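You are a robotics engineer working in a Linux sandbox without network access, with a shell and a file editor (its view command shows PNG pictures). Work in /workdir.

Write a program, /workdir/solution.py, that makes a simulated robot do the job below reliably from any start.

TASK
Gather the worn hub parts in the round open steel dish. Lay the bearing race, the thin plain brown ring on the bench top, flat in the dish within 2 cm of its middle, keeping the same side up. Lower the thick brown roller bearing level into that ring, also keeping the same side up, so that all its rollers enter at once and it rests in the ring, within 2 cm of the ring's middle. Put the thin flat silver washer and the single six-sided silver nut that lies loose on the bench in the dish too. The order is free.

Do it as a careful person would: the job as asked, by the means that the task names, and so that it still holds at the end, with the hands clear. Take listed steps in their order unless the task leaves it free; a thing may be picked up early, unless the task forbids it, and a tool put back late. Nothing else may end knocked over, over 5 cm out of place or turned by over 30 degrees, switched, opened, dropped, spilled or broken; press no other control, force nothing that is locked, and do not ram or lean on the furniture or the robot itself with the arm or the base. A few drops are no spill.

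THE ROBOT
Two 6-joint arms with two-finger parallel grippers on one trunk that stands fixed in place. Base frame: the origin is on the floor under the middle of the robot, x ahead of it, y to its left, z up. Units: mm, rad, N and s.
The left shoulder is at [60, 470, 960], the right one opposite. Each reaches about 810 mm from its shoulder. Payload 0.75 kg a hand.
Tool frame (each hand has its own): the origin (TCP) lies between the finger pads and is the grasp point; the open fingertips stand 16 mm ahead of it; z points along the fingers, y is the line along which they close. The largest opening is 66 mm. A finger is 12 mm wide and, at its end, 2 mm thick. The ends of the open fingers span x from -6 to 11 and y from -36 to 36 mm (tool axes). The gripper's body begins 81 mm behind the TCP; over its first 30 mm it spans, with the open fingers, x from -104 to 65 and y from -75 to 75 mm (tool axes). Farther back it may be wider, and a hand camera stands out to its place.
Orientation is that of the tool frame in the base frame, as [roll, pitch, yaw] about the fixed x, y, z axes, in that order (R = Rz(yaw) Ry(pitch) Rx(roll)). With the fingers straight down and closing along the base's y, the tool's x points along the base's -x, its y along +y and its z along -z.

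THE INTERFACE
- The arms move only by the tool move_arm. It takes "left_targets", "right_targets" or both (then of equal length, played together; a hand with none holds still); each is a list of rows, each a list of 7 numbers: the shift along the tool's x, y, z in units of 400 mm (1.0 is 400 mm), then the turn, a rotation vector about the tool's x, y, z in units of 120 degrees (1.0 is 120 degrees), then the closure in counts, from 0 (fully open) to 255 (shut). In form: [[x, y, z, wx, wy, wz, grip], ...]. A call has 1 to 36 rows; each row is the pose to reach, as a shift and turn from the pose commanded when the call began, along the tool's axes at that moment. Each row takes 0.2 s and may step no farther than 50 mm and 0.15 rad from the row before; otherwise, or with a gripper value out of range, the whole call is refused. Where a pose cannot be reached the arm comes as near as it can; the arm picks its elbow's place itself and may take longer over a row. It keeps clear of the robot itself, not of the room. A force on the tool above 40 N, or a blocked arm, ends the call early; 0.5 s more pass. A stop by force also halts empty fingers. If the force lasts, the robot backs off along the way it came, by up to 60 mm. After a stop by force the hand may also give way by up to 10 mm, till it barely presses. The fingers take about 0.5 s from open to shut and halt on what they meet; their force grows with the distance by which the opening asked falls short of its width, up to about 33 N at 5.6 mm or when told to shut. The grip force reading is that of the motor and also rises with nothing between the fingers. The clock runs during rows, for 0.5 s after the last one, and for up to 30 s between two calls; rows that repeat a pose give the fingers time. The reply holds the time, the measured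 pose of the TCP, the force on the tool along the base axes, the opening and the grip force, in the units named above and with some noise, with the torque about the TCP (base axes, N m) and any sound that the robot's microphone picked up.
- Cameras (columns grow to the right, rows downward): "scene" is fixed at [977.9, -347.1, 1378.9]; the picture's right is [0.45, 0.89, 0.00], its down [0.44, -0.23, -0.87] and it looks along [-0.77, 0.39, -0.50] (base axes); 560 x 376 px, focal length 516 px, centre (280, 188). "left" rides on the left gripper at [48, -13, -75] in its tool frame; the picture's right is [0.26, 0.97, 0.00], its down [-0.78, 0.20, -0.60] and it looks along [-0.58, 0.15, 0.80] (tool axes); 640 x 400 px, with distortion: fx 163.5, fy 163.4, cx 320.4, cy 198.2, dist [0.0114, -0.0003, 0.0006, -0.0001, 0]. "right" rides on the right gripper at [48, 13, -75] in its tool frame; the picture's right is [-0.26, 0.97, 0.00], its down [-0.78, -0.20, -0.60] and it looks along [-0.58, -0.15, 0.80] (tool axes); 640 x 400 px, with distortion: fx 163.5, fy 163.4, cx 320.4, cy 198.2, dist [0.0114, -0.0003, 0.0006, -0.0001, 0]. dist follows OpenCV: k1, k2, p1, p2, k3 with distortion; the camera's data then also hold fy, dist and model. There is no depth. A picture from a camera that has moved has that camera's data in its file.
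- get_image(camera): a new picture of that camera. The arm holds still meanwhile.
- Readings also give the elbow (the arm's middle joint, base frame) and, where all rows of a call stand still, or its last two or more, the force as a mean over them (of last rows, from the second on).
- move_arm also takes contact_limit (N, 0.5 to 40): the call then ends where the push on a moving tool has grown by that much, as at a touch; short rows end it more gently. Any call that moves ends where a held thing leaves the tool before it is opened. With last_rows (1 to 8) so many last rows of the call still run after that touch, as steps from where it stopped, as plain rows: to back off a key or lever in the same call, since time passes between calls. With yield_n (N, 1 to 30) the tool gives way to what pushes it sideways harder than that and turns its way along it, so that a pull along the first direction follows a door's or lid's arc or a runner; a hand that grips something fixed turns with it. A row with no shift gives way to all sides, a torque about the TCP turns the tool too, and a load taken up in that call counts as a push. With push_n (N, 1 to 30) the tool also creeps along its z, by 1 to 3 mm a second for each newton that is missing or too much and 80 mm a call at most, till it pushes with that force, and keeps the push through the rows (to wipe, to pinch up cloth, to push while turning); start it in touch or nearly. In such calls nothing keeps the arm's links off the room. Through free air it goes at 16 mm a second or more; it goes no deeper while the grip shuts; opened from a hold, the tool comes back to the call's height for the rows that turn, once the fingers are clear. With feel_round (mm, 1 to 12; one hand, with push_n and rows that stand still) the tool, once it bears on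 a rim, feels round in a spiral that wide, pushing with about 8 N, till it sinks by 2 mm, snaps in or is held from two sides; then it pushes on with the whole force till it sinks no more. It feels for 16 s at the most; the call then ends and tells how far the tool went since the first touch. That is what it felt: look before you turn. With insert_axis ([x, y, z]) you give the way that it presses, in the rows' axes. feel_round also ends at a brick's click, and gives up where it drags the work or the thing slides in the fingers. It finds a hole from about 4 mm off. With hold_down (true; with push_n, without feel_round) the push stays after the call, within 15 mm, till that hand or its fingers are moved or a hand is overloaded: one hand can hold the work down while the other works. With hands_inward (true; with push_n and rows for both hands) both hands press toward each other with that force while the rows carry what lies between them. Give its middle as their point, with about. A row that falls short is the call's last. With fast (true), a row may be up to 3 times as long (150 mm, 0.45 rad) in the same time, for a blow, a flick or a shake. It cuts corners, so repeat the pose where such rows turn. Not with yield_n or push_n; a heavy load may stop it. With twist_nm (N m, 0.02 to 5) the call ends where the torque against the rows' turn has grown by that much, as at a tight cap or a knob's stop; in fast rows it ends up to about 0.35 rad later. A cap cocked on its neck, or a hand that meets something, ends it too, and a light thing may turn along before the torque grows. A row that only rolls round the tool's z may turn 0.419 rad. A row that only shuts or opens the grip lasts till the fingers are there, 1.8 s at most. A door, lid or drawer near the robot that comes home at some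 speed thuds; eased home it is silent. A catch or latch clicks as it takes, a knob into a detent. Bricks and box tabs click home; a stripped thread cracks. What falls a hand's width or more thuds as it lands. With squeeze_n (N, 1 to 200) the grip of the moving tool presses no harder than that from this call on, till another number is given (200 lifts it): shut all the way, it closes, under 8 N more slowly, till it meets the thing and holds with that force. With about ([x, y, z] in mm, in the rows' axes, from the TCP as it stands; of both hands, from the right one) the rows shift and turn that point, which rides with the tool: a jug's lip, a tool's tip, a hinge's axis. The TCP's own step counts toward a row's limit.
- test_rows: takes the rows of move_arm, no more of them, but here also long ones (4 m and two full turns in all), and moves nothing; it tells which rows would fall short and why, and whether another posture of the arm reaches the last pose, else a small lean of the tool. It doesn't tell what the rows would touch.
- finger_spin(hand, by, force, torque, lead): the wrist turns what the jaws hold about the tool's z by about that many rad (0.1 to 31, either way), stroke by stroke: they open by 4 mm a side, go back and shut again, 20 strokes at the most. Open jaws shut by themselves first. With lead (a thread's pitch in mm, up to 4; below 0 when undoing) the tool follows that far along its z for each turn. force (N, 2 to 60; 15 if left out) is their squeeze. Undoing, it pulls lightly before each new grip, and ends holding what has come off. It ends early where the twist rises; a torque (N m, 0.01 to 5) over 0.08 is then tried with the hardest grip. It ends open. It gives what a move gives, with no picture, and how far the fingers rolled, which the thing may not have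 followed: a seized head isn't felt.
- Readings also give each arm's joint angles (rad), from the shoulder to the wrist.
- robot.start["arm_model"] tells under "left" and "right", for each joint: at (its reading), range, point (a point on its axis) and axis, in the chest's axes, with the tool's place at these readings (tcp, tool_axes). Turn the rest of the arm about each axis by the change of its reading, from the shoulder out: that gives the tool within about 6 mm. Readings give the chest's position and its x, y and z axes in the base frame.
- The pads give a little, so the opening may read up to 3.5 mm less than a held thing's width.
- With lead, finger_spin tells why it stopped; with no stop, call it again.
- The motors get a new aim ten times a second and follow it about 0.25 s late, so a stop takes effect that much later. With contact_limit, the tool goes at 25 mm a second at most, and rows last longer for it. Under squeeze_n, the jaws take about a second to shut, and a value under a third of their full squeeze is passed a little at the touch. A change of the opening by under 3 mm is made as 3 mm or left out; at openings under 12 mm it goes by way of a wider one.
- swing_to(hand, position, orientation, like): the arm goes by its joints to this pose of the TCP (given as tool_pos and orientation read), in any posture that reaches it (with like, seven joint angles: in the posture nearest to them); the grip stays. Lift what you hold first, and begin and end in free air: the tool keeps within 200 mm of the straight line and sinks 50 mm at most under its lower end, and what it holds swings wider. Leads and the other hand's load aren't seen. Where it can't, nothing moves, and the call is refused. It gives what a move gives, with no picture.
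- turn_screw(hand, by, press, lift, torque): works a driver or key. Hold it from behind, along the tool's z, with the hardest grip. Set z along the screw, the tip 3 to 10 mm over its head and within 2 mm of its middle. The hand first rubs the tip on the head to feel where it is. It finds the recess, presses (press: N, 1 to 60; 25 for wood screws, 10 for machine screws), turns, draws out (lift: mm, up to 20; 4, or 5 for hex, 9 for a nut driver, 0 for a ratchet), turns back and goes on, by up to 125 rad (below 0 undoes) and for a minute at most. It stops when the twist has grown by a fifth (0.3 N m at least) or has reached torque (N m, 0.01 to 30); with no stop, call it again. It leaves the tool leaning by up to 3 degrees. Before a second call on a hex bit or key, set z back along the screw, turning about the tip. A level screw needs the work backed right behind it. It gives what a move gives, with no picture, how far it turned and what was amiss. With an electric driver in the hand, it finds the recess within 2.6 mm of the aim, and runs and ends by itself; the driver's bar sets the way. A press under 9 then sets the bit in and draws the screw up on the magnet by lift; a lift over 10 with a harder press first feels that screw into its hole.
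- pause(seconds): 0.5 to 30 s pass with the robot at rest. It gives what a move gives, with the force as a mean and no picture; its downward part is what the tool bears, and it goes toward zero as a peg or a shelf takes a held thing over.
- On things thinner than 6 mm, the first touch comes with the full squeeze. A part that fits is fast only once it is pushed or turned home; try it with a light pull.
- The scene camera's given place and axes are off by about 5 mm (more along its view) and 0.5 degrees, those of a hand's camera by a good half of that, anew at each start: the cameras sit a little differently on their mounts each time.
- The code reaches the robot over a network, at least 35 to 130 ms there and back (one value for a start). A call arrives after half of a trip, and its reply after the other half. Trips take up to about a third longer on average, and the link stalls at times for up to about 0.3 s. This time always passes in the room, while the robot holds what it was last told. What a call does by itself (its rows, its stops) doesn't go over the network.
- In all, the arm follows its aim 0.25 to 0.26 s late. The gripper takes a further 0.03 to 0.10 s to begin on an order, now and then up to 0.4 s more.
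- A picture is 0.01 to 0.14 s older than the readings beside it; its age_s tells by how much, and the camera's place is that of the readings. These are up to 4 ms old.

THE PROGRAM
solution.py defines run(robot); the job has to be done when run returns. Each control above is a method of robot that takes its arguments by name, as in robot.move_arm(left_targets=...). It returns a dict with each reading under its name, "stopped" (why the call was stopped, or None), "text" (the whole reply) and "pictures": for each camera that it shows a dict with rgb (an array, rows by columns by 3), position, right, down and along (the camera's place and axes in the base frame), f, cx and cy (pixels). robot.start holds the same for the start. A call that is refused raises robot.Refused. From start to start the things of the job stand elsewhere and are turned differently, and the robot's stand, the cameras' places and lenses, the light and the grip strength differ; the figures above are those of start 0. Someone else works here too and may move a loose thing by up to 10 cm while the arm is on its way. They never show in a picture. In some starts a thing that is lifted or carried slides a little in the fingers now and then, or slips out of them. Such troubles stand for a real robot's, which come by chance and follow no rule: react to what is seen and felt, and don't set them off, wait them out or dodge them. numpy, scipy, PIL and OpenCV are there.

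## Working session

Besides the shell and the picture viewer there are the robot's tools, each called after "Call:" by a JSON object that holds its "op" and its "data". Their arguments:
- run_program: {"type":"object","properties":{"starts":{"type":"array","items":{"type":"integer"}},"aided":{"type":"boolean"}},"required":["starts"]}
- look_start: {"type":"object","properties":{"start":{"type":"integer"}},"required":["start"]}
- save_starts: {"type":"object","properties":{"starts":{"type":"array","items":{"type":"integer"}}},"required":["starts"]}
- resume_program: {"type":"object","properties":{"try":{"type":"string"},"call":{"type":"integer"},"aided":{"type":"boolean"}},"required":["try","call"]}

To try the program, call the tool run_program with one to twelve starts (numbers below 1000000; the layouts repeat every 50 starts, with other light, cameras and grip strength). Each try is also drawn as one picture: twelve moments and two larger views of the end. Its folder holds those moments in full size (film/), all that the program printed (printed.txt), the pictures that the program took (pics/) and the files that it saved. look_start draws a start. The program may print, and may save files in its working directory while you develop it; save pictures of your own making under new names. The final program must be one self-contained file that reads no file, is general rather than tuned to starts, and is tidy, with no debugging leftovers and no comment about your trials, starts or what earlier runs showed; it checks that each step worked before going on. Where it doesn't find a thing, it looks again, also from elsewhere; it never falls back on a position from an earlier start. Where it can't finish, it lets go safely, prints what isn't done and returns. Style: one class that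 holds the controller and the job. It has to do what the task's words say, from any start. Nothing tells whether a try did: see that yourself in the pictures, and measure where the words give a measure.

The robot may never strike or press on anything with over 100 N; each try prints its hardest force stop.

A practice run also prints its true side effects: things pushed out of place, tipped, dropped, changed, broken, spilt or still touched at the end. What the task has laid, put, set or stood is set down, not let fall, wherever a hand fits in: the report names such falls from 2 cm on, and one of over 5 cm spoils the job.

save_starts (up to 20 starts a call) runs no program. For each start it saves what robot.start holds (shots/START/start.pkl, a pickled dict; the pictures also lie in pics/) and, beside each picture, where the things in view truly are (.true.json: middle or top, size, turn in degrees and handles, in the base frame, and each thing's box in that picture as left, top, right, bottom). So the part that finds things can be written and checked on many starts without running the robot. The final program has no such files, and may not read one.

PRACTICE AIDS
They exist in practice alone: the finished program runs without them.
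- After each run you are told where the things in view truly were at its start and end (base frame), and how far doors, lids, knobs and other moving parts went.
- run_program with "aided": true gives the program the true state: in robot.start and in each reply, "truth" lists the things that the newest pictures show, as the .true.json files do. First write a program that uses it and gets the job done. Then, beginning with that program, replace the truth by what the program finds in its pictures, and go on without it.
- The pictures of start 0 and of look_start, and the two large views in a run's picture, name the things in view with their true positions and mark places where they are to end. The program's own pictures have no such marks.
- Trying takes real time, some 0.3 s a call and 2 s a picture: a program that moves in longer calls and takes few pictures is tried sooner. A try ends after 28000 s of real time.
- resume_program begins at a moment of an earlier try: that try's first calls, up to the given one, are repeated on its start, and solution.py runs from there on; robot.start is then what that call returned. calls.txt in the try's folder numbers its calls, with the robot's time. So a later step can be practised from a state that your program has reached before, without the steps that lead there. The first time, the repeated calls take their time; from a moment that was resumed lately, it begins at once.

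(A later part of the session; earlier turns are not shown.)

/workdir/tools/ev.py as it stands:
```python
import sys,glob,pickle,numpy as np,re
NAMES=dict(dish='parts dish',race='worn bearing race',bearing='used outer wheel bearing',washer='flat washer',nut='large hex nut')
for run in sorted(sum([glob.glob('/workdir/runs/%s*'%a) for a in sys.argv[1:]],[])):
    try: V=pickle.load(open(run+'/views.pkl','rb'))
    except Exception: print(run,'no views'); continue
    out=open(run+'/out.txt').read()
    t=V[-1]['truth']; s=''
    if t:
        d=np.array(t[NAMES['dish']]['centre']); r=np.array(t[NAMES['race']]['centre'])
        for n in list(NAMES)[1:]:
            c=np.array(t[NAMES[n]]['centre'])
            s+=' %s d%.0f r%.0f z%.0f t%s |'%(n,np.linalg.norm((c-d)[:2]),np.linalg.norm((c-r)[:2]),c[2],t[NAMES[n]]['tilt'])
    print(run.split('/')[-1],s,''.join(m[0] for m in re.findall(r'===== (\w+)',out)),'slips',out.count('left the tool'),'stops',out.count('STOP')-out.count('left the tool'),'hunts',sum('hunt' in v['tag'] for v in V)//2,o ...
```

Call:
{"op": "run_program", "data": {"starts": [220,221,222,223,224,225,226,227,228,229], "aided": true}}

```text
start 220: the program ran to its end; ended at 177 s after 107 calls; force stops 0; side effects: none; picture: runs/038_start220/film.png
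truly, at the start (base frame, mm): worn bearing race middle [476.0, 4.0, 907.0], turned 131.0 degrees; dish top [473.0, -161.0, 914.0], turned 13.0 degrees; used outer wheel bearing middle [316.0, -354.0, 908.0], turned -68.0 degrees; flat washer middle [269.0, -192.0, 901.0], turned -49.0 degrees; parts dish middle [473.0, -161.0, 921.0], turned 13.0 degrees; large hex nut middle [320.0, -200.0, 905.0], turned -90.0 degrees; red shop rag middle [380.0, 529.0, 903.0], its own corners [[261.0, 644.0, 901.0], [266.0, 417.0, 901.0], [499.0, 418.0, 901.0], [500.0, 644.0, 901.0]], 97% lying open; grease brush middle [349.0, 363.0, 904.0], turned -89.0 degrees; hub dust cap middle [560.0, 530.0, 920.0], turned -90.0 degrees; hand ratchet drive square middle [500.0, 310.0, 921.0], turned to -0.0 degrees (shut 0.0, open 360.0); hand ratchet reverse lever middle [496.0, 281.0, 919.0], turned to -30.0 degrees (shut -30.0, open 30.0); hub dust cap middle [580.0, 620.0, 920.0], turned -90.0 degrees; cordless ratchet drive square middle [630.0, 350.0, 931.0], turned to 0.0 degrees (shut 0.0, open 360.0); short socket middle [591.0, -496.0, 918.0], turned -103.0 degrees; short socket middle [583.0, -524.0, 918.0], turned -105.0 degrees; hand ratchet middle [500.0, 218.0, 910.0], turned -90.0 degrees
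truly, at the end (base frame, mm): worn bearing race middle [481.0, -167.0, 921.0], turned 115.0 degrees; dish top [473.0, -161.0, 914.0], turned 13.0 degrees; used outer wheel bearing middle [481.0, -167.0, 926.0], turned -57.0 degrees; flat washer middle [428.0, -160.0, 915.0], turned -104.0 degrees; parts dish middle [473.0, -161.0, 921.0], turned 13.0 degrees; large hex nut middle [498.0, -118.0, 919.0], turned -64.0 degrees; grease brush middle [349.0, 363.0, 904.0], turned -89.0 degrees; red shop rag middle [380.0, 529.0, 903.0], its own corners [[261.0, 644.0, 901.0], [266.0, 417.0, 901.0], [499.0, 418.0, 901.0], [500.0, 644.0, 901.0]], 97% lying open; hand ratchet drive square middle [500.0, 310.0, 921.0], turned to -0.0 degrees (shut 0.0, open 360.0); hand ratchet reverse lever middle [496.0, 281.0, 919.0], turned to -30.0 degrees (shut -30.0, open 30.0); hand ratchet middle [500.0, 218.0, 910.0], turned -90.0 degrees; hub dust cap middle [560.0, 530.0, 920.0], turned -90.0 degrees; short socket middle [591.0, -496.0, 918.0], turned -103.0 degrees; short socket middle [583.0, -524.0, 918.0], turned -105.0 degrees; cordless ratchet drive square middle [630.0, 350.0, 931.0], turned to 0.0 degrees (shut 0.0, open 360.0); cordless ratchet reverse lever middle [626.0, 319.0, 929.0], turned to -30.0 degrees (shut -30.0, open 30.0)
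truly, parts that move: hand ratchet drive square turns from 0 (shut) to 360 (open) degrees: -0 at the start, -0 to -0 on the way, -0 at the end; hand ratchet reverse lever turns from -30 (shut) to 30 (open) degrees: -30 at the start, -30 to -30 on the way, -30 at the end; cordless ratchet drive square turns from 0 (shut) to 360 (open) degrees: 0 at the start, 0 to 0 on the way, 0 at the end; cordless ratchet trigger slides from 0 (shut) to 4 (open) mm: -0 at the start, -0 to -0 on the way, -0 at the end; cordless ratchet reverse lever turns from -30 (shut) to 30 (open) degrees: -30 at the start, -30 to -30 on the way, -30 at the end
All parts are in the dish.

start 221: the program ran to its end; ended at 174 s after 100 calls; force stops 0; side effects: none; picture: runs/038_start221/film.png
truly, at the start (base frame, mm): worn bearing race middle [366.0, 40.0, 907.0], turned -156.0 degrees; dish top [527.0, -70.0, 914.0], turned 87.0 degrees; used outer wheel bearing middle [495.0, -208.0, 908.0], turned 147.0 degrees; flat washer middle [308.0, -55.0, 901.0], turned -161.0 degrees; parts dish middle [527.0, -70.0, 921.0], turned 87.0 degrees; large hex nut middle [370.0, -150.0, 905.0], turned -90.0 degrees; hand ratchet middle [550.0, 268.0, 910.0], turned -90.0 degrees; grease brush middle [398.0, 413.0, 904.0], turned -89.0 degrees
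truly, at the end (base frame, mm): worn bearing race middle [525.0, -72.0, 921.0], turned -176.0 degrees; dish top [527.0, -70.0, 914.0], turned 87.0 degrees; used outer wheel bearing middle [525.0, -72.0, 926.0], turned 160.0 degrees; flat washer middle [550.0, -28.0, 915.0], turned -166.0 degrees; parts dish middle [527.0, -70.0, 921.0], turned 87.0 degrees; large hex nut middle [575.0, -57.0, 919.0], turned -78.0 degrees; grease brush middle [398.0, 413.0, 904.0], turned -89.0 degrees; red shop rag middle [430.0, 579.0, 903.0], its own corners [[311.0, 694.0, 901.0], [316.0, 467.0, 901.0], [549.0, 468.0, 901.0], [550.0, 694.0, 901.0]], 97% lying open; hand ratchet drive square middle [550.0, 360.0, 921.0], turned to -0.0 degrees (shut 0.0, open 360.0); hand ratchet reverse lever middle [546.0, 331.0, 919.0], turned to -30.0 degrees (shut -30.0, open 30.0); hand ratchet middle [550.0, 268.0, 910.0], turned -90.0 degrees; short socket middle [625.0, -500.0, 918.0], turned -109.0 degrees; short socket middle [633.0, -474.0, 918.0], turned -105.0 degrees; short socket middle [618.0, -524.0, 918.0], turned -35.0 degrees; short socket middle [641.0, -446.0, 918.0], turned -103.0 degrees; short socket middle [610.0, -545.0, 917.0], turned -139.0 degrees
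truly, parts that move: hand ratchet drive square turns from 0 (shut) to 360 (open) degrees: -0 at the start, -0 to -0 on the way, -0 at the end; cordless ratchet trigger slides from 0 (shut) to 4 (open) mm: -0 at the start, -0 to -0 on the way, -0 at the end; hand ratchet reverse lever turns from -30 (shut) to 30 (open) degrees: -30 at the start, -30 to -30 on the way, -30 at the end; cordless ratchet drive square turns from 0 (shut) to 360 (open) degrees: 0 at the start, 0 to 0 on the way, 0 at the end; cordless ratchet reverse lever turns from -30 (shut) to 30 (open) degrees: -30 at the start, -30 to -30 on the way, -30 at the end; universal joint head turns from -28 (shut) to 28 (open) degrees: 13 at the start, 13 to 13 on the way, 13 at the end
All parts are in the dish.

start 222: the program ran to its end; ended at 177 s after 102 calls; force stops 0; side effects: none; picture: runs/038_start222/film.png
truly, at the start (base frame, mm): worn bearing race middle [374.0, 6.0, 907.0], turned 82.0 degrees; dish top [524.0, -135.0, 914.0], turned -83.0 degrees; used outer wheel bearing middle [351.0, -296.0, 908.0], turned 74.0 degrees; flat washer middle [315.0, -150.0, 901.0], turned -64.0 degrees; parts dish middle [524.0, -135.0, 921.0], turned -83.0 degrees; large hex nut middle [370.0, -200.0, 905.0], turned -90.0 degrees; red shop rag middle [430.0, 529.0, 903.0], its own corners [[311.0, 644.0, 901.0], [316.0, 417.0, 901.0], [549.0, 418.0, 901.0], [550.0, 644.0, 901.0]], 97% lying open; grease brush middle [399.0, 363.0, 904.0], turned -89.0 degrees; hub dust cap middle [610.0, 530.0, 920.0], turned -90.0 degrees; hand ratchet drive square middle [550.0, 310.0, 921.0], turned to -0.0 degrees (shut 0.0, open 360.0); hand ratchet reverse lever middle [546.0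, 281.0, 919.0], turned to -30.0 degrees (shut -30.0, open 30.0); hub dust cap middle [630.0, 620.0, 920.0], turned -90.0 degrees; cordless ratchet drive square middle [680.0, 350.0, 931.0], turned to 0.0 degrees (shut 0.0, open 360.0); hand ratchet middle [550.0, 218.0, 910.0], turned -90.0 degrees; cordless ratchet middle [680.0, 239.0, 921.0], turned 100.0 degrees; cordless ratchet trigger middle [680.0, 190.0, 946.0], slid to -0.0 (shut 0.0, open 4.0)
truly, at the end (base frame, mm): worn bearing race middle [537.0, -130.0, 921.0], turned 45.0 degrees; dish top [524.0, -135.0, 914.0], turned -82.0 degrees; used outer wheel bearing middle [537.0, -130.0, 926.0], turned 78.0 degrees; flat washer middle [483.0, -146.0, 915.0], turned -88.0 degrees; parts dish middle [524.0, -135.0, 921.0], turned -82.0 degrees; large hex nut middle [513.0, -178.0, 919.0], turned -48.0 degrees; grease brush middle [399.0, 363.0, 904.0], turned -89.0 degrees; red shop rag middle [430.0, 529.0, 903.0], its own corners [[311.0, 644.0, 901.0], [316.0, 417.0, 901.0], [549.0, 418.0, 901.0], [550.0, 644.0, 901.0]], 97% lying open; hand ratchet drive square middle [550.0, 310.0, 921.0], turned to -0.0 degrees (shut 0.0, open 360.0); hand ratchet reverse lever middle [546.0, 281.0, 919.0], turned to -30.0 degrees (shut -30.0, open 30.0); hand ratchet middle [550.0, 218.0, 910.0], turned -90.0 degrees; hub dust cap middle [610.0, 530.0, 920.0], turned -90.0 degrees; short socket middle [641.0, -496.0, 918.0], turned -103.0 degrees; short socket middle [633.0, -524.0, 918.0], turned -105.0 degrees; short socket middle [604.0, -616.0, 917.0], turned -107.0 degrees; cordless ratchet drive square middle [680.0, 350.0, 931.0], turned to 0.0 degrees (shut 0.0, open 360.0)
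truly, parts that move: hand ratchet drive square turns from 0 (shut) to 360 (open) degrees: -0 at the start, -0 to -0 on the way, -0 at the end; hand ratchet reverse lever turns from -30 (shut) to 30 (open) degrees: -30 at the start, -30 to -30 on the way, -30 at the end; cordless ratchet drive square turns from 0 (shut) to 360 (open) degrees: 0 at the start, 0 to 0 on the way, 0 at the end; cordless ratchet trigger slides from 0 (shut) to 4 (open) mm: -0 at the start, -0 to -0 on the way, -0 at the end; cordless ratchet reverse lever turns from -30 (shut) to 30 (open) degrees: -30 at the start, -30 to -30 on the way, -30 at the end; universal joint head turns from -28 (shut) to 28 (open) degrees: 13 at the start, 13 to 13 on the way, 13 at the end
All parts are in the dish.

start 223: the program ran to its end; ended at 173 s after 99 calls; force stops 0; side effects: none; picture: runs/038_start223/film.png
truly, at the start (base frame, mm): worn bearing race middle [387.0, 56.0, 907.0], turned 144.0 degrees; dish top [460.0, -80.0, 914.0], turned -90.0 degrees; used outer wheel bearing middle [438.0, -260.0, 908.0], turned 28.0 degrees; flat washer middle [295.0, 26.0, 901.0], turned -161.0 degrees; parts dish middle [460.0, -80.0, 921.0], turned -90.0 degrees; large hex nut middle [320.0, -150.0, 905.0], turned -90.0 degrees; grease brush middle [349.0, 413.0, 904.0], turned -89.0 degrees; red shop rag middle [380.0, 579.0, 903.0], its own corners [[261.0, 694.0, 901.0], [266.0, 467.0, 901.0], [499.0, 468.0, 901.0], [500.0, 694.0, 901.0]], 97% lying open; hand ratchet drive square middle [500.0, 360.0, 921.0], turned to -0.0 degrees (shut 0.0, open 360.0); hand ratchet reverse lever middle [496.0, 331.0, 919.0], turned to -30.0 degrees (shut -30.0, open 30.0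); hub dust cap middle [560.0, 580.0, 920.0], turned -90.0 degrees; cordless ratchet drive square middle [630.0, 400.0, 931.0], turned to 0.0 degrees (shut 0.0, open 360.0); hand ratchet middle [500.0, 268.0, 910.0], turned -90.0 degrees; cordless ratchet reverse lever middle [626.0, 369.0, 929.0], turned to -30.0 degrees (shut -30.0, open 30.0); hub dust cap middle [580.0, 670.0, 920.0], turned -90.0 degrees; cordless ratchet middle [630.0, 289.0, 921.0], turned 100.0 degrees
truly, at the end (base frame, mm): worn bearing race middle [468.0, -72.0, 921.0], turned 129.0 degrees; dish top [460.0, -80.0, 914.0], turned -90.0 degrees; used outer wheel bearing middle [468.0, -72.0, 926.0], turned 44.0 degrees; flat washer middle [428.0, -112.0, 915.0], turned 180.0 degrees; parts dish middle [460.0, -80.0, 921.0], turned -90.0 degrees; large hex nut middle [471.0, -121.0, 919.0], turned -34.0 degrees; grease brush middle [349.0, 413.0, 904.0], turned -89.0 degrees; hand ratchet drive square middle [500.0, 360.0, 921.0], turned to -0.0 degrees (shut 0.0, open 360.0); hand ratchet reverse lever middle [496.0, 331.0, 919.0], turned to -30.0 degrees (shut -30.0, open 30.0); red shop rag middle [380.0, 579.0, 903.0], its own corners [[261.0, 694.0, 901.0], [266.0, 467.0, 901.0], [499.0, 468.0, 901.0], [500.0, 694.0, 901.0]], 97% lying open; hand ratchet middle [500.0, 268.0, 910.0], turned -90.0 degrees; short socket middle [574.0, -500.0, 918.0], turned -109.0 degrees; short socket middle [583.0, -474.0, 918.0], turned -105.0 degrees; short socket middle [591.0, -446.0, 918.0], turned -103.0 degrees; short socket middle [568.0, -524.0, 918.0], turned -35.0 degrees; socket tray middle [604.0, -468.0, 919.0], turned -105.0 degrees
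truly, parts that move: hand ratchet drive square turns from 0 (shut) to 360 (open) degrees: -0 at the start, -0 to -0 on the way, -0 at the end; hand ratchet reverse lever turns from -30 (shut) to 30 (open) degrees: -30 at the start, -30 to -30 on the way, -30 at the end; cordless ratchet drive square turns from 0 (shut) to 360 (open) degrees: 0 at the start, 0 to 0 on the way, 0 at the end; cordless ratchet reverse lever turns from -30 (shut) to 30 (open) degrees: -30 at the start, -30 to -30 on the way, -30 at the end; cordless ratchet trigger slides from 0 (shut) to 4 (open) mm: -0 at the start, -0 to -0 on the way, -0 at the end
All parts are in the dish.

start 224: the program ran to its end; ended at 178 s after 106 calls; force stops 0; side effects: none; picture: runs/038_start224/film.png
truly, at the start (base frame, mm): worn bearing race middle [336.0, 118.0, 907.0], turned -88.0 degrees; dish top [489.0, 64.0, 914.0], turned -91.0 degrees; used outer wheel bearing middle [473.0, -174.0, 908.0], turned 58.0 degrees; flat washer middle [355.0, 188.0, 901.0], turned 29.0 degrees; parts dish middle [489.0, 64.0, 921.0], turned -91.0 degrees; large hex nut middle [370.0, 0.0, 905.0], turned -90.0 degrees; hand ratchet middle [550.0, 418.0, 910.0], turned -90.0 degrees; battery pack middle [680.0, 299.0, 921.0], turned 97.0 degrees; grease brush middle [399.0, 563.0, 904.0], turned -89.0 degrees
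truly, at the end (base frame, mm): worn bearing race middle [493.0, 55.0, 921.0], turned -82.0 degrees; dish top [489.0, 64.0, 914.0], turned -91.0 degrees; used outer wheel bearing middle [494.0, 55.0, 927.0], turned 113.0 degrees; flat washer middle [459.0, 96.0, 915.0], turned 31.0 degrees; parts dish middle [489.0, 64.0, 921.0], turned -91.0 degrees; large hex nut middle [539.0, 62.0, 919.0], turned -1.0 degrees; short socket middle [593.0, -456.0, 917.0], turned -111.0 degrees; short socket middle [599.0, -436.0, 917.0], turned -131.0 degrees; short socket middle [604.0, -416.0, 917.0], turned -107.0 degrees; short socket middle [610.0, -395.0, 917.0], turned -139.0 degrees; short socket middle [618.0, -374.0, 918.0], turned -35.0 degrees; short socket middle [624.0, -350.0, 918.0], turned -109.0 degrees; short socket middle [633.0, -324.0, 918.0], turned -105.0 degrees; short socket middle [641.0, -296.0, 918.0], turned -103.0 degrees; deep socket middle [669.0, -342.0, 935.0], turned -85.0 degrees; socket tray middle [654.0, -318.0, 919.0], turned -105.0 degrees
truly, parts that move: cordless ratchet trigger slides from 0 (shut) to 4 (open) mm: -0 at the start, -0 to -0 on the way, -0 at the end; hand ratchet reverse lever turns from -30 (shut) to 30 (open) degrees: -30 at the start, -30 to -30 on the way, -30 at the end; hand ratchet drive square turns from 0 (shut) to 360 (open) degrees: -0 at the start, -0 to -0 on the way, -0 at the end; universal joint head turns from -28 (shut) to 28 (open) degrees: 13 at the start, 13 to 13 on the way, 13 at the end
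All parts are in the dish.

start 225: the program ran to its end; ended at 184 s after 106 calls; force stops 0; side effects: none; picture: runs/038_start225/film.png
truly, at the start (base frame, mm): worn bearing race middle [473.0, 149.0, 907.0], turned 102.0 degrees; dish top [560.0, 20.0, 914.0], turned -90.0 degrees; used outer wheel bearing middle [517.0, -272.0, 908.0], turned -85.0 degrees; flat washer middle [379.0, 146.0, 901.0], turned 171.0 degrees; parts dish middle [560.0, 20.0, 921.0], turned -90.0 degrees; large hex nut middle [420.0, -50.0, 905.0], turned -90.0 degrees
truly, at the end (base frame, mm): worn bearing race middle [556.0, 21.0, 921.0], turned 142.0 degrees; dish top [560.0, 20.0, 914.0], turned -90.0 degrees; used outer wheel bearing middle [556.0, 21.0, 926.0], turned -24.0 degrees; flat washer middle [600.0, -5.0, 915.0], turned -175.0 degrees; parts dish middle [560.0, 20.0, 921.0], turned -90.0 degrees; large hex nut middle [600.0, 40.0, 919.0], turned -80.0 degrees; hand ratchet middle [600.0, 368.0, 910.0], turned -90.0 degrees; short socket middle [649.0, -486.0, 917.0], turned -131.0 degrees; short socket middle [654.0, -466.0, 917.0], turned -107.0 degrees; short socket middle [643.0, -506.0, 917.0], turned -111.0 degrees; short socket middle [660.0, -445.0, 917.0], turned -139.0 degrees; short socket middle [668.0, -424.0, 918.0], turned -35.0 degrees; short socket middle [675.0, -400.0, 918.0], turned -109.0 degrees; short socket middle [683.0, -374.0, 918.0], turned -105.0 degrees; short socket middle [691.0, -346.0, 918.0], turned -103.0 degrees; deep socket middle [719.0, -392.0, 935.0], turned -85.0 degrees
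truly, parts that move: universal joint head turns from -28 (shut) to 28 (open) degrees: 13 at the start, 13 to 13 on the way, 13 at the end; hand ratchet reverse lever turns from -30 (shut) to 30 (open) degrees: -30 at the start, -30 to -30 on the way, -30 at the end; hand ratchet drive square turns from 0 (shut) to 360 (open) degrees: -0 at the start, -0 to -0 on the way, -0 at the end; cordless ratchet trigger slides from 0 (shut) to 4 (open) mm: -0 at the start, -0 to -0 on the way, -0 at the end
All parts are in the dish.

start 226: the program ran to its end; ended at 184 s after 106 calls; force stops 0; side effects: none; picture: runs/038_start226/film.png
truly, at the start (base frame, mm): worn bearing race middle [385.0, 7.0, 907.0], turned -117.0 degrees; dish top [444.0, -131.0, 914.0], turned -4.0 degrees; used outer wheel bearing middle [426.0, -260.0, 908.0], turned -18.0 degrees; flat washer middle [308.0, -90.0, 901.0], turned 72.0 degrees; parts dish middle [444.0, -131.0, 921.0], turned -4.0 degrees; large hex nut middle [320.0, -200.0, 905.0], turned -90.0 degrees; red shop rag middle [380.0, 529.0, 903.0], its own corners [[261.0, 644.0, 901.0], [266.0, 417.0, 901.0], [499.0, 418.0, 901.0], [500.0, 644.0, 901.0]], 97% lying open; grease brush middle [348.0, 363.0, 904.0], turned -89.0 degrees; hand ratchet drive square middle [500.0, 310.0, 921.0], turned to -0.0 degrees (shut 0.0, open 360.0); hub dust cap middle [560.0, 530.0, 920.0], turned -90.0 degrees; hub dust cap middle [580.0, 620.0, 920.0], turned -90.0 degrees; hand ratchet middle [500.0, 218.0, 910.0], turned -90.0 degrees; cordless ratchet drive square middle [630.0, 350.0, 931.0], turned to 0.0 degrees (shut 0.0, open 360.0)
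truly, at the end (base frame, mm): worn bearing race middle [442.0, -122.0, 921.0], turned -132.0 degrees; dish top [444.0, -131.0, 914.0], turned -4.0 degrees; used outer wheel bearing middle [442.0, -122.0, 926.0], turned -5.0 degrees; parts dish middle [444.0, -131.0, 921.0], turned -4.0 degrees; large hex nut middle [493.0, -129.0, 919.0], turned -120.0 degrees; grease brush middle [348.0, 363.0, 904.0], turned -89.0 degrees; red shop rag middle [380.0, 529.0, 903.0], its own corners [[261.0, 644.0, 901.0], [266.0, 417.0, 901.0], [499.0, 418.0, 901.0], [500.0, 644.0, 901.0]], 97% lying open; hand ratchet drive square middle [500.0, 310.0, 921.0], turned to -0.0 degrees (shut 0.0, open 360.0); hand ratchet reverse lever middle [496.0, 281.0, 919.0], turned to -30.0 degrees (shut -30.0, open 30.0); hand ratchet middle [500.0, 218.0, 910.0], turned -90.0 degrees; hub dust cap middle [560.0, 530.0, 920.0], turned -90.0 degrees; short socket middle [591.0, -496.0, 918.0], turned -103.0 degrees; short socket middle [583.0, -524.0, 918.0], turned -105.0 degrees; socket tray middle [604.0, -518.0, 919.0], turned -105.0 degrees; cordless ratchet drive square middle [630.0, 350.0, 931.0], turned to 0.0 degrees (shut 0.0, open 360.0); deep socket middle [636.0, -488.0, 935.0], turned -83.0 degrees
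truly, parts that move: hand ratchet drive square turns from 0 (shut) to 360 (open) degrees: -0 at the start, -0 to -0 on the way, -0 at the end; cordless ratchet drive square turns from 0 (shut) to 360 (open) degrees: 0 at the start, 0 to 0 on the way, 0 at the end; hand ratchet reverse lever turns from -30 (shut) to 30 (open) degrees: -30 at the start, -30 to -30 on the way, -30 at the end; cordless ratchet trigger slides from 0 (shut) to 4 (open) mm: -0 at the start, -0 to -0 on the way, -0 at the end; cordless ratchet reverse lever turns from -30 (shut) to 30 (open) degrees: -30 at the start, -30 to -30 on the way, -30 at the end
All parts are in the dish.

start 227: the program ran to its end; ended at 174 s after 99 calls; force stops 0; side effects: none; picture: runs/038_start227/film.png
truly, at the start (base frame, mm): worn bearing race middle [355.0, 104.0, 907.0], turned -7.0 degrees; dish top [436.0, -40.0, 914.0], turned -161.0 degrees; used outer wheel bearing middle [285.0, -244.0, 908.0], turned 87.0 degrees; flat washer middle [281.0, -39.0, 901.0], turned 84.0 degrees; parts dish middle [436.0, -40.0, 921.0], turned -161.0 degrees; large hex nut middle [320.0, -100.0, 905.0], turned -90.0 degrees; hand ratchet middle [500.0, 318.0, 910.0], turned -90.0 degrees; battery pack middle [630.0, 199.0, 921.0], turned 97.0 degrees; grease brush middle [348.0, 463.0, 904.0], turned -89.0 degrees; short socket middle [591.0, -396.0, 918.0], turned -103.0 degrees; cordless ratchet trigger middle [630.0, 290.0, 946.0], slid to -0.0 (shut 0.0, open 4.0); short socket middle [583.0, -424.0, 918.0], turned -105.0 degrees
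truly, at the end (base frame, mm): worn bearing race middle [441.0, -32.0, 921.0], turned -26.0 degrees; dish top [436.0, -40.0, 914.0], turned -161.0 degrees; used outer wheel bearing middle [441.0, -32.0, 926.0], turned 90.0 degrees; flat washer middle [397.0, -62.0, 915.0], turned 45.0 degrees; parts dish middle [436.0, -40.0, 921.0], turned -161.0 degrees; large hex nut middle [436.0, -85.0, 919.0], turned -58.0 degrees; grease brush middle [348.0, 463.0, 904.0], turned -89.0 degrees; hand ratchet reverse lever middle [496.0, 381.0, 919.0], turned to -30.0 degrees (shut -30.0, open 30.0); hand ratchet drive square middle [500.0, 410.0, 921.0], turned to -0.0 degrees (shut 0.0, open 360.0); hand ratchet middle [500.0, 318.0, 910.0], turned -90.0 degrees; short socket middle [568.0, -474.0, 918.0], turned -35.0 degrees; short socket middle [560.0, -495.0, 917.0], turned -139.0 degrees; short socket middle [575.0, -450.0, 918.0], turned -109.0 degrees; short socket middle [583.0, -424.0, 918.0], turned -105.0 degrees; short socket middle [591.0, -396.0, 918.0], turned -103.0 degrees; socket tray middle [604.0, -418.0, 919.0], turned -105.0 degrees
truly, parts that move: cordless ratchet trigger slides from 0 (shut) to 4 (open) mm: -0 at the start, -0 to -0 on the way, -0 at the end; universal joint head turns from -28 (shut) to 28 (open) degrees: 13 at the start, 13 to 13 on the way, 13 at the end; hand ratchet drive square turns from 0 (shut) to 360 (open) degrees: -0 at the start, -0 to -0 on the way, -0 at the end; hand ratchet reverse lever turns from -30 (shut) to 30 (open) degrees: -30 at the start, -30 to -30 on the way, -30 at the end; cordless ratchet reverse lever turns from -30 (shut) to 30 (open) degrees: -30 at the start, -30 to -30 on the way, -30 at the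 end; cordless ratchet drive square turns from 0 (shut) to 360 (open) degrees: 0 at the start, 0 to 0 on the way, 0 at the end
All parts are in the dish.

start 228: the program ran to its end; ended at 183 s after 102 calls; force stops 0; side effects: none; picture: runs/038_start228/film.png
truly, at the start (base frame, mm): worn bearing race middle [456.0, 185.0, 907.0], turned -109.0 degrees; dish top [469.0, 28.0, 914.0], turned 2.0 degrees; used outer wheel bearing middle [395.0, -154.0, 908.0], turned -3.0 degrees; flat washer middle [260.0, 246.0, 901.0], turned -22.0 degrees; parts dish middle [469.0, 28.0, 921.0], turned 2.0 degrees; large hex nut middle [320.0, 50.0, 905.0], turned -90.0 degrees; hand ratchet middle [500.0, 468.0, 910.0], turned -90.0 degrees; battery pack middle [630.0, 349.0, 921.0], turned 97.0 degrees; short socket middle [591.0, -246.0, 918.0], turned -103.0 degrees; short socket middle [583.0, -274.0, 918.0], turned -105.0 degrees; deep socket middle [658.0, -171.0, 935.0], turned 95.0 degrees; short socket middle [574.0, -300.0, 918.0], turned -109.0 degrees; deep socket middle [664.0, -150.0, 935.0], turned 15.0 degrees; deep socket middle [652.0, -192.0, 935.0], turned 25.0 degrees; deep socket middle [669.0, -130.0, 935.0], turned 45.0 degrees; deep socket middle [644.0, -214.0, 935.0], turned 65.0 degrees
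truly, at the end (base frame, mm): worn bearing race middle [482.0, 22.0, 921.0], turned -125.0 degrees; dish top [469.0, 28.0, 914.0], turned 2.0 degrees; used outer wheel bearing middle [482.0, 22.0, 926.0], turned 29.0 degrees; flat washer middle [431.0, 50.0, 915.0], turned -14.0 degrees; parts dish middle [469.0, 28.0, 921.0], turned 2.0 degrees; large hex nut middle [483.0, 77.0, 919.0], turned -49.0 degrees; hand ratchet middle [500.0, 468.0, 910.0], turned -90.0 degrees; short socket middle [543.0, -406.0, 917.0], turned -111.0 degrees; short socket middle [549.0, -386.0, 917.0], turned -131.0 degrees; short socket middle [554.0, -366.0, 917.0], turned -107.0 degrees; short socket middle [560.0, -345.0, 917.0], turned -139.0 degrees; short socket middle [568.0, -324.0, 918.0], turned -35.0 degrees; short socket middle [574.0, -300.0, 918.0], turned -109.0 degrees; short socket middle [583.0, -274.0, 918.0], turned -105.0 degrees; deep socket middle [619.0, -292.0, 935.0], turned -85.0 degrees; short socket middle [591.0, -246.0, 918.0], turned -103.0 degrees
truly, parts that move: cordless ratchet trigger slides from 0 (shut) to 4 (open) mm: -0 at the start, -0 to -0 on the way, -0 at the end; hand ratchet drive square turns from 0 (shut) to 360 (open) degrees: -0 at the start, -0 to -0 on the way, -0 at the end; universal joint head turns from -28 (shut) to 28 (open) degrees: 13 at the start, 13 to 13 on the way, 13 at the end
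All parts are in the dish.

start 229: the program ran to its end; ended at 184 s after 106 calls; force stops 0; side effects: none; picture: runs/038_start229/film.png
truly, at the start (base frame, mm): worn bearing race middle [445.0, 9.0, 907.0], turned -158.0 degrees; dish top [445.0, -143.0, 914.0], turned -79.0 degrees; used outer wheel bearing middle [379.0, -291.0, 908.0], turned -10.0 degrees; flat washer middle [309.0, -41.0, 901.0], turned 60.0 degrees; parts dish middle [445.0, -143.0, 921.0], turned -79.0 degrees; large hex nut middle [320.0, -200.0, 905.0], turned -90.0 degrees; red shop rag middle [380.0, 529.0, 903.0], its own corners [[261.0, 644.0, 901.0], [266.0, 417.0, 901.0], [499.0, 418.0, 901.0], [500.0, 644.0, 901.0]], 97% lying open; grease brush middle [349.0, 363.0, 904.0], turned -89.0 degrees; hand ratchet drive square middle [500.0, 310.0, 921.0], turned to -0.0 degrees (shut 0.0, open 360.0); hub dust cap middle [560.0, 530.0, 920.0], turned -90.0 degrees; hand ratchet reverse lever middle [496.0, 281.0, 919.0], turned to -30.0 degrees (shut -30.0, open 30.0); hub dust cap middle [580.0, 620.0, 920.0], turned -90.0 degrees; hand ratchet middle [500.0, 218.0, 910.0], turned -90.0 degrees; cordless ratchet drive square middle [630.0, 350.0, 931.0], turned to 0.0 degrees (shut 0.0, open 360.0); short socket middle [591.0, -496.0, 918.0], turned -103.0 degrees; short socket middle [583.0, -524.0, 918.0], turned -105.0 degrees
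truly, at the end (base frame, mm): worn bearing race middle [447.0, -134.0, 921.0], turned -155.0 degrees; dish top [445.0, -143.0, 914.0], turned -79.0 degrees; used outer wheel bearing middle [448.0, -134.0, 926.0], turned 2.0 degrees; parts dish middle [445.0, -143.0, 921.0], turned -79.0 degrees; grease brush middle [349.0, 363.0, 904.0], turned -89.0 degrees; red shop rag middle [380.0, 529.0, 903.0], its own corners [[261.0, 644.0, 901.0], [266.0, 417.0, 901.0], [499.0, 418.0, 901.0], [500.0, 644.0, 901.0]], 97% lying open; hand ratchet drive square middle [500.0, 310.0, 921.0], turned to -0.0 degrees (shut 0.0, open 360.0); hand ratchet reverse lever middle [496.0, 281.0, 919.0], turned to -30.0 degrees (shut -30.0, open 30.0); hand ratchet middle [500.0, 218.0, 910.0], turned -90.0 degrees; hub dust cap middle [560.0, 530.0, 920.0], turned -90.0 degrees; short socket middle [591.0, -496.0, 918.0], turned -103.0 degrees; short socket middle [583.0, -524.0, 918.0], turned -105.0 degrees; short socket middle [574.0, -550.0, 918.0], turned -109.0 degrees; cordless ratchet drive square middle [630.0, 350.0, 931.0], turned to 0.0 degrees (shut 0.0, open 360.0); socket tray middle [604.0, -518.0, 919.0], turned -105.0 degrees; cordless ratchet reverse lever middle [626.0, 319.0, 929.0], turned to -30.0 degrees (shut -30.0, open 30.0)
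truly, parts that move: hand ratchet drive square turns from 0 (shut) to 360 (open) degrees: -0 at the start, -0 to -0 on the way, -0 at the end; hand ratchet reverse lever turns from -30 (shut) to 30 (open) degrees: -30 at the start, -30 to -30 on the way, -30 at the end; cordless ratchet drive square turns from 0 (shut) to 360 (open) degrees: 0 at the start, 0 to 0 on the way, 0 at the end; cordless ratchet trigger slides from 0 (shut) to 4 (open) mm: -0 at the start, -0 to -0 on the way, -0 at the end; cordless ratchet reverse lever turns from -30 (shut) to 30 (open) degrees: -30 at the start, -30 to -30 on the way, -30 at the end
All parts are in the dish.
```

```bash
cd /workdir && cat tools/build.sh && python3 tools/ev.py 038 2>&1 | tail -40
```

```text
#!/bin/bash
# build.sh dev|final
cd /workdir
if [ "$1" = dev ]; then cat core.py devlog.py > solution.py
else grep -vE '^\s*log\(' core.py > solution.py; printf '\n\ndef run(robot):\n    Gatherer(robot).run()\n' >> solution.py; fi
python3 -c "import ast;ast.parse(open('solution.py').read())"; wc -l solution.py
038_start220  race d10 r0 z921 t0 | bearing d10 r0 z926 t0 | washer d45 r53 z915 t0 | nut d50 r52 z919 t0 | wnrb slips 0 stops 0 hunts 0 All parts are in the dish.
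038_start221  race d3 r0 z921 t0 | bearing d3 r0 z926 t0 | washer d48 r51 z915 t0 | nut d50 r52 z919 t0 | wnrb slips 0 stops 0 hunts 0 All parts are in the dish.
038_start222  race d14 r0 z921 t0 | bearing d14 r0 z926 t1 | washer d42 r56 z915 t0 | nut d44 r54 z919 t0 | wnrb slips 0 stops 0 hunts 0 All parts are in the dish.
038_start223  race d11 r0 z921 t0 | bearing d11 r0 z926 t1 | washer d45 r57 z915 t0 | nut d42 r49 z919 t0 | wnrb slips 0 stops 0 hunts 0 All parts are in the dish.
038_start224  race d10 r0 z921 t0 | bearing d10 r1 z927 t5 | washer d44 r53 z915 t0 | nut d50 r47 z919 t0 | wnrb slips 0 stops 0 hunts 0 All parts are in the dish.
038_start225  race d4 r0 z921 t0 | bearing d4 r0 z926 t1 | washer d47 r51 z915 t0 | nut d45 r48 z919 t0 | wnrb slips 0 stops 0 hunts 0 All parts are in the dish.
038_start226  race d9 r0 z921 t0 | bearing d9 r0 z926 t0 | washer d45 r52 z915 t0 | nut d49 r51 z919 t0 | wwnrb slips 0 stops 0 hunts 0 All parts are in the dish.
038_start227  race d9 r0 z921 t0 | bearing d9 r0 z926 t1 | washer d45 r53 z915 t0 | nut d45 r53 z919 t0 | wnrb slips 0 stops 0 hunts 0 All parts are in the dish.
038_start228  race d14 r0 z921 t0 | bearing d14 r0 z926 t0 | washer d44 r58 z915 t0 | nut d51 r55 z919 t0 | wnrb slips 0 stops 0 hunts 0 All parts are in the dish.
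038_start229  race d9 r0 z921 t0 | bearing d9 r1 z926 t0 | washer d45 r54 z915 t0 | nut d50 r49 z919 t0 | wnrrb slips 0 stops 0 hunts 0 All parts are in the dish.
```

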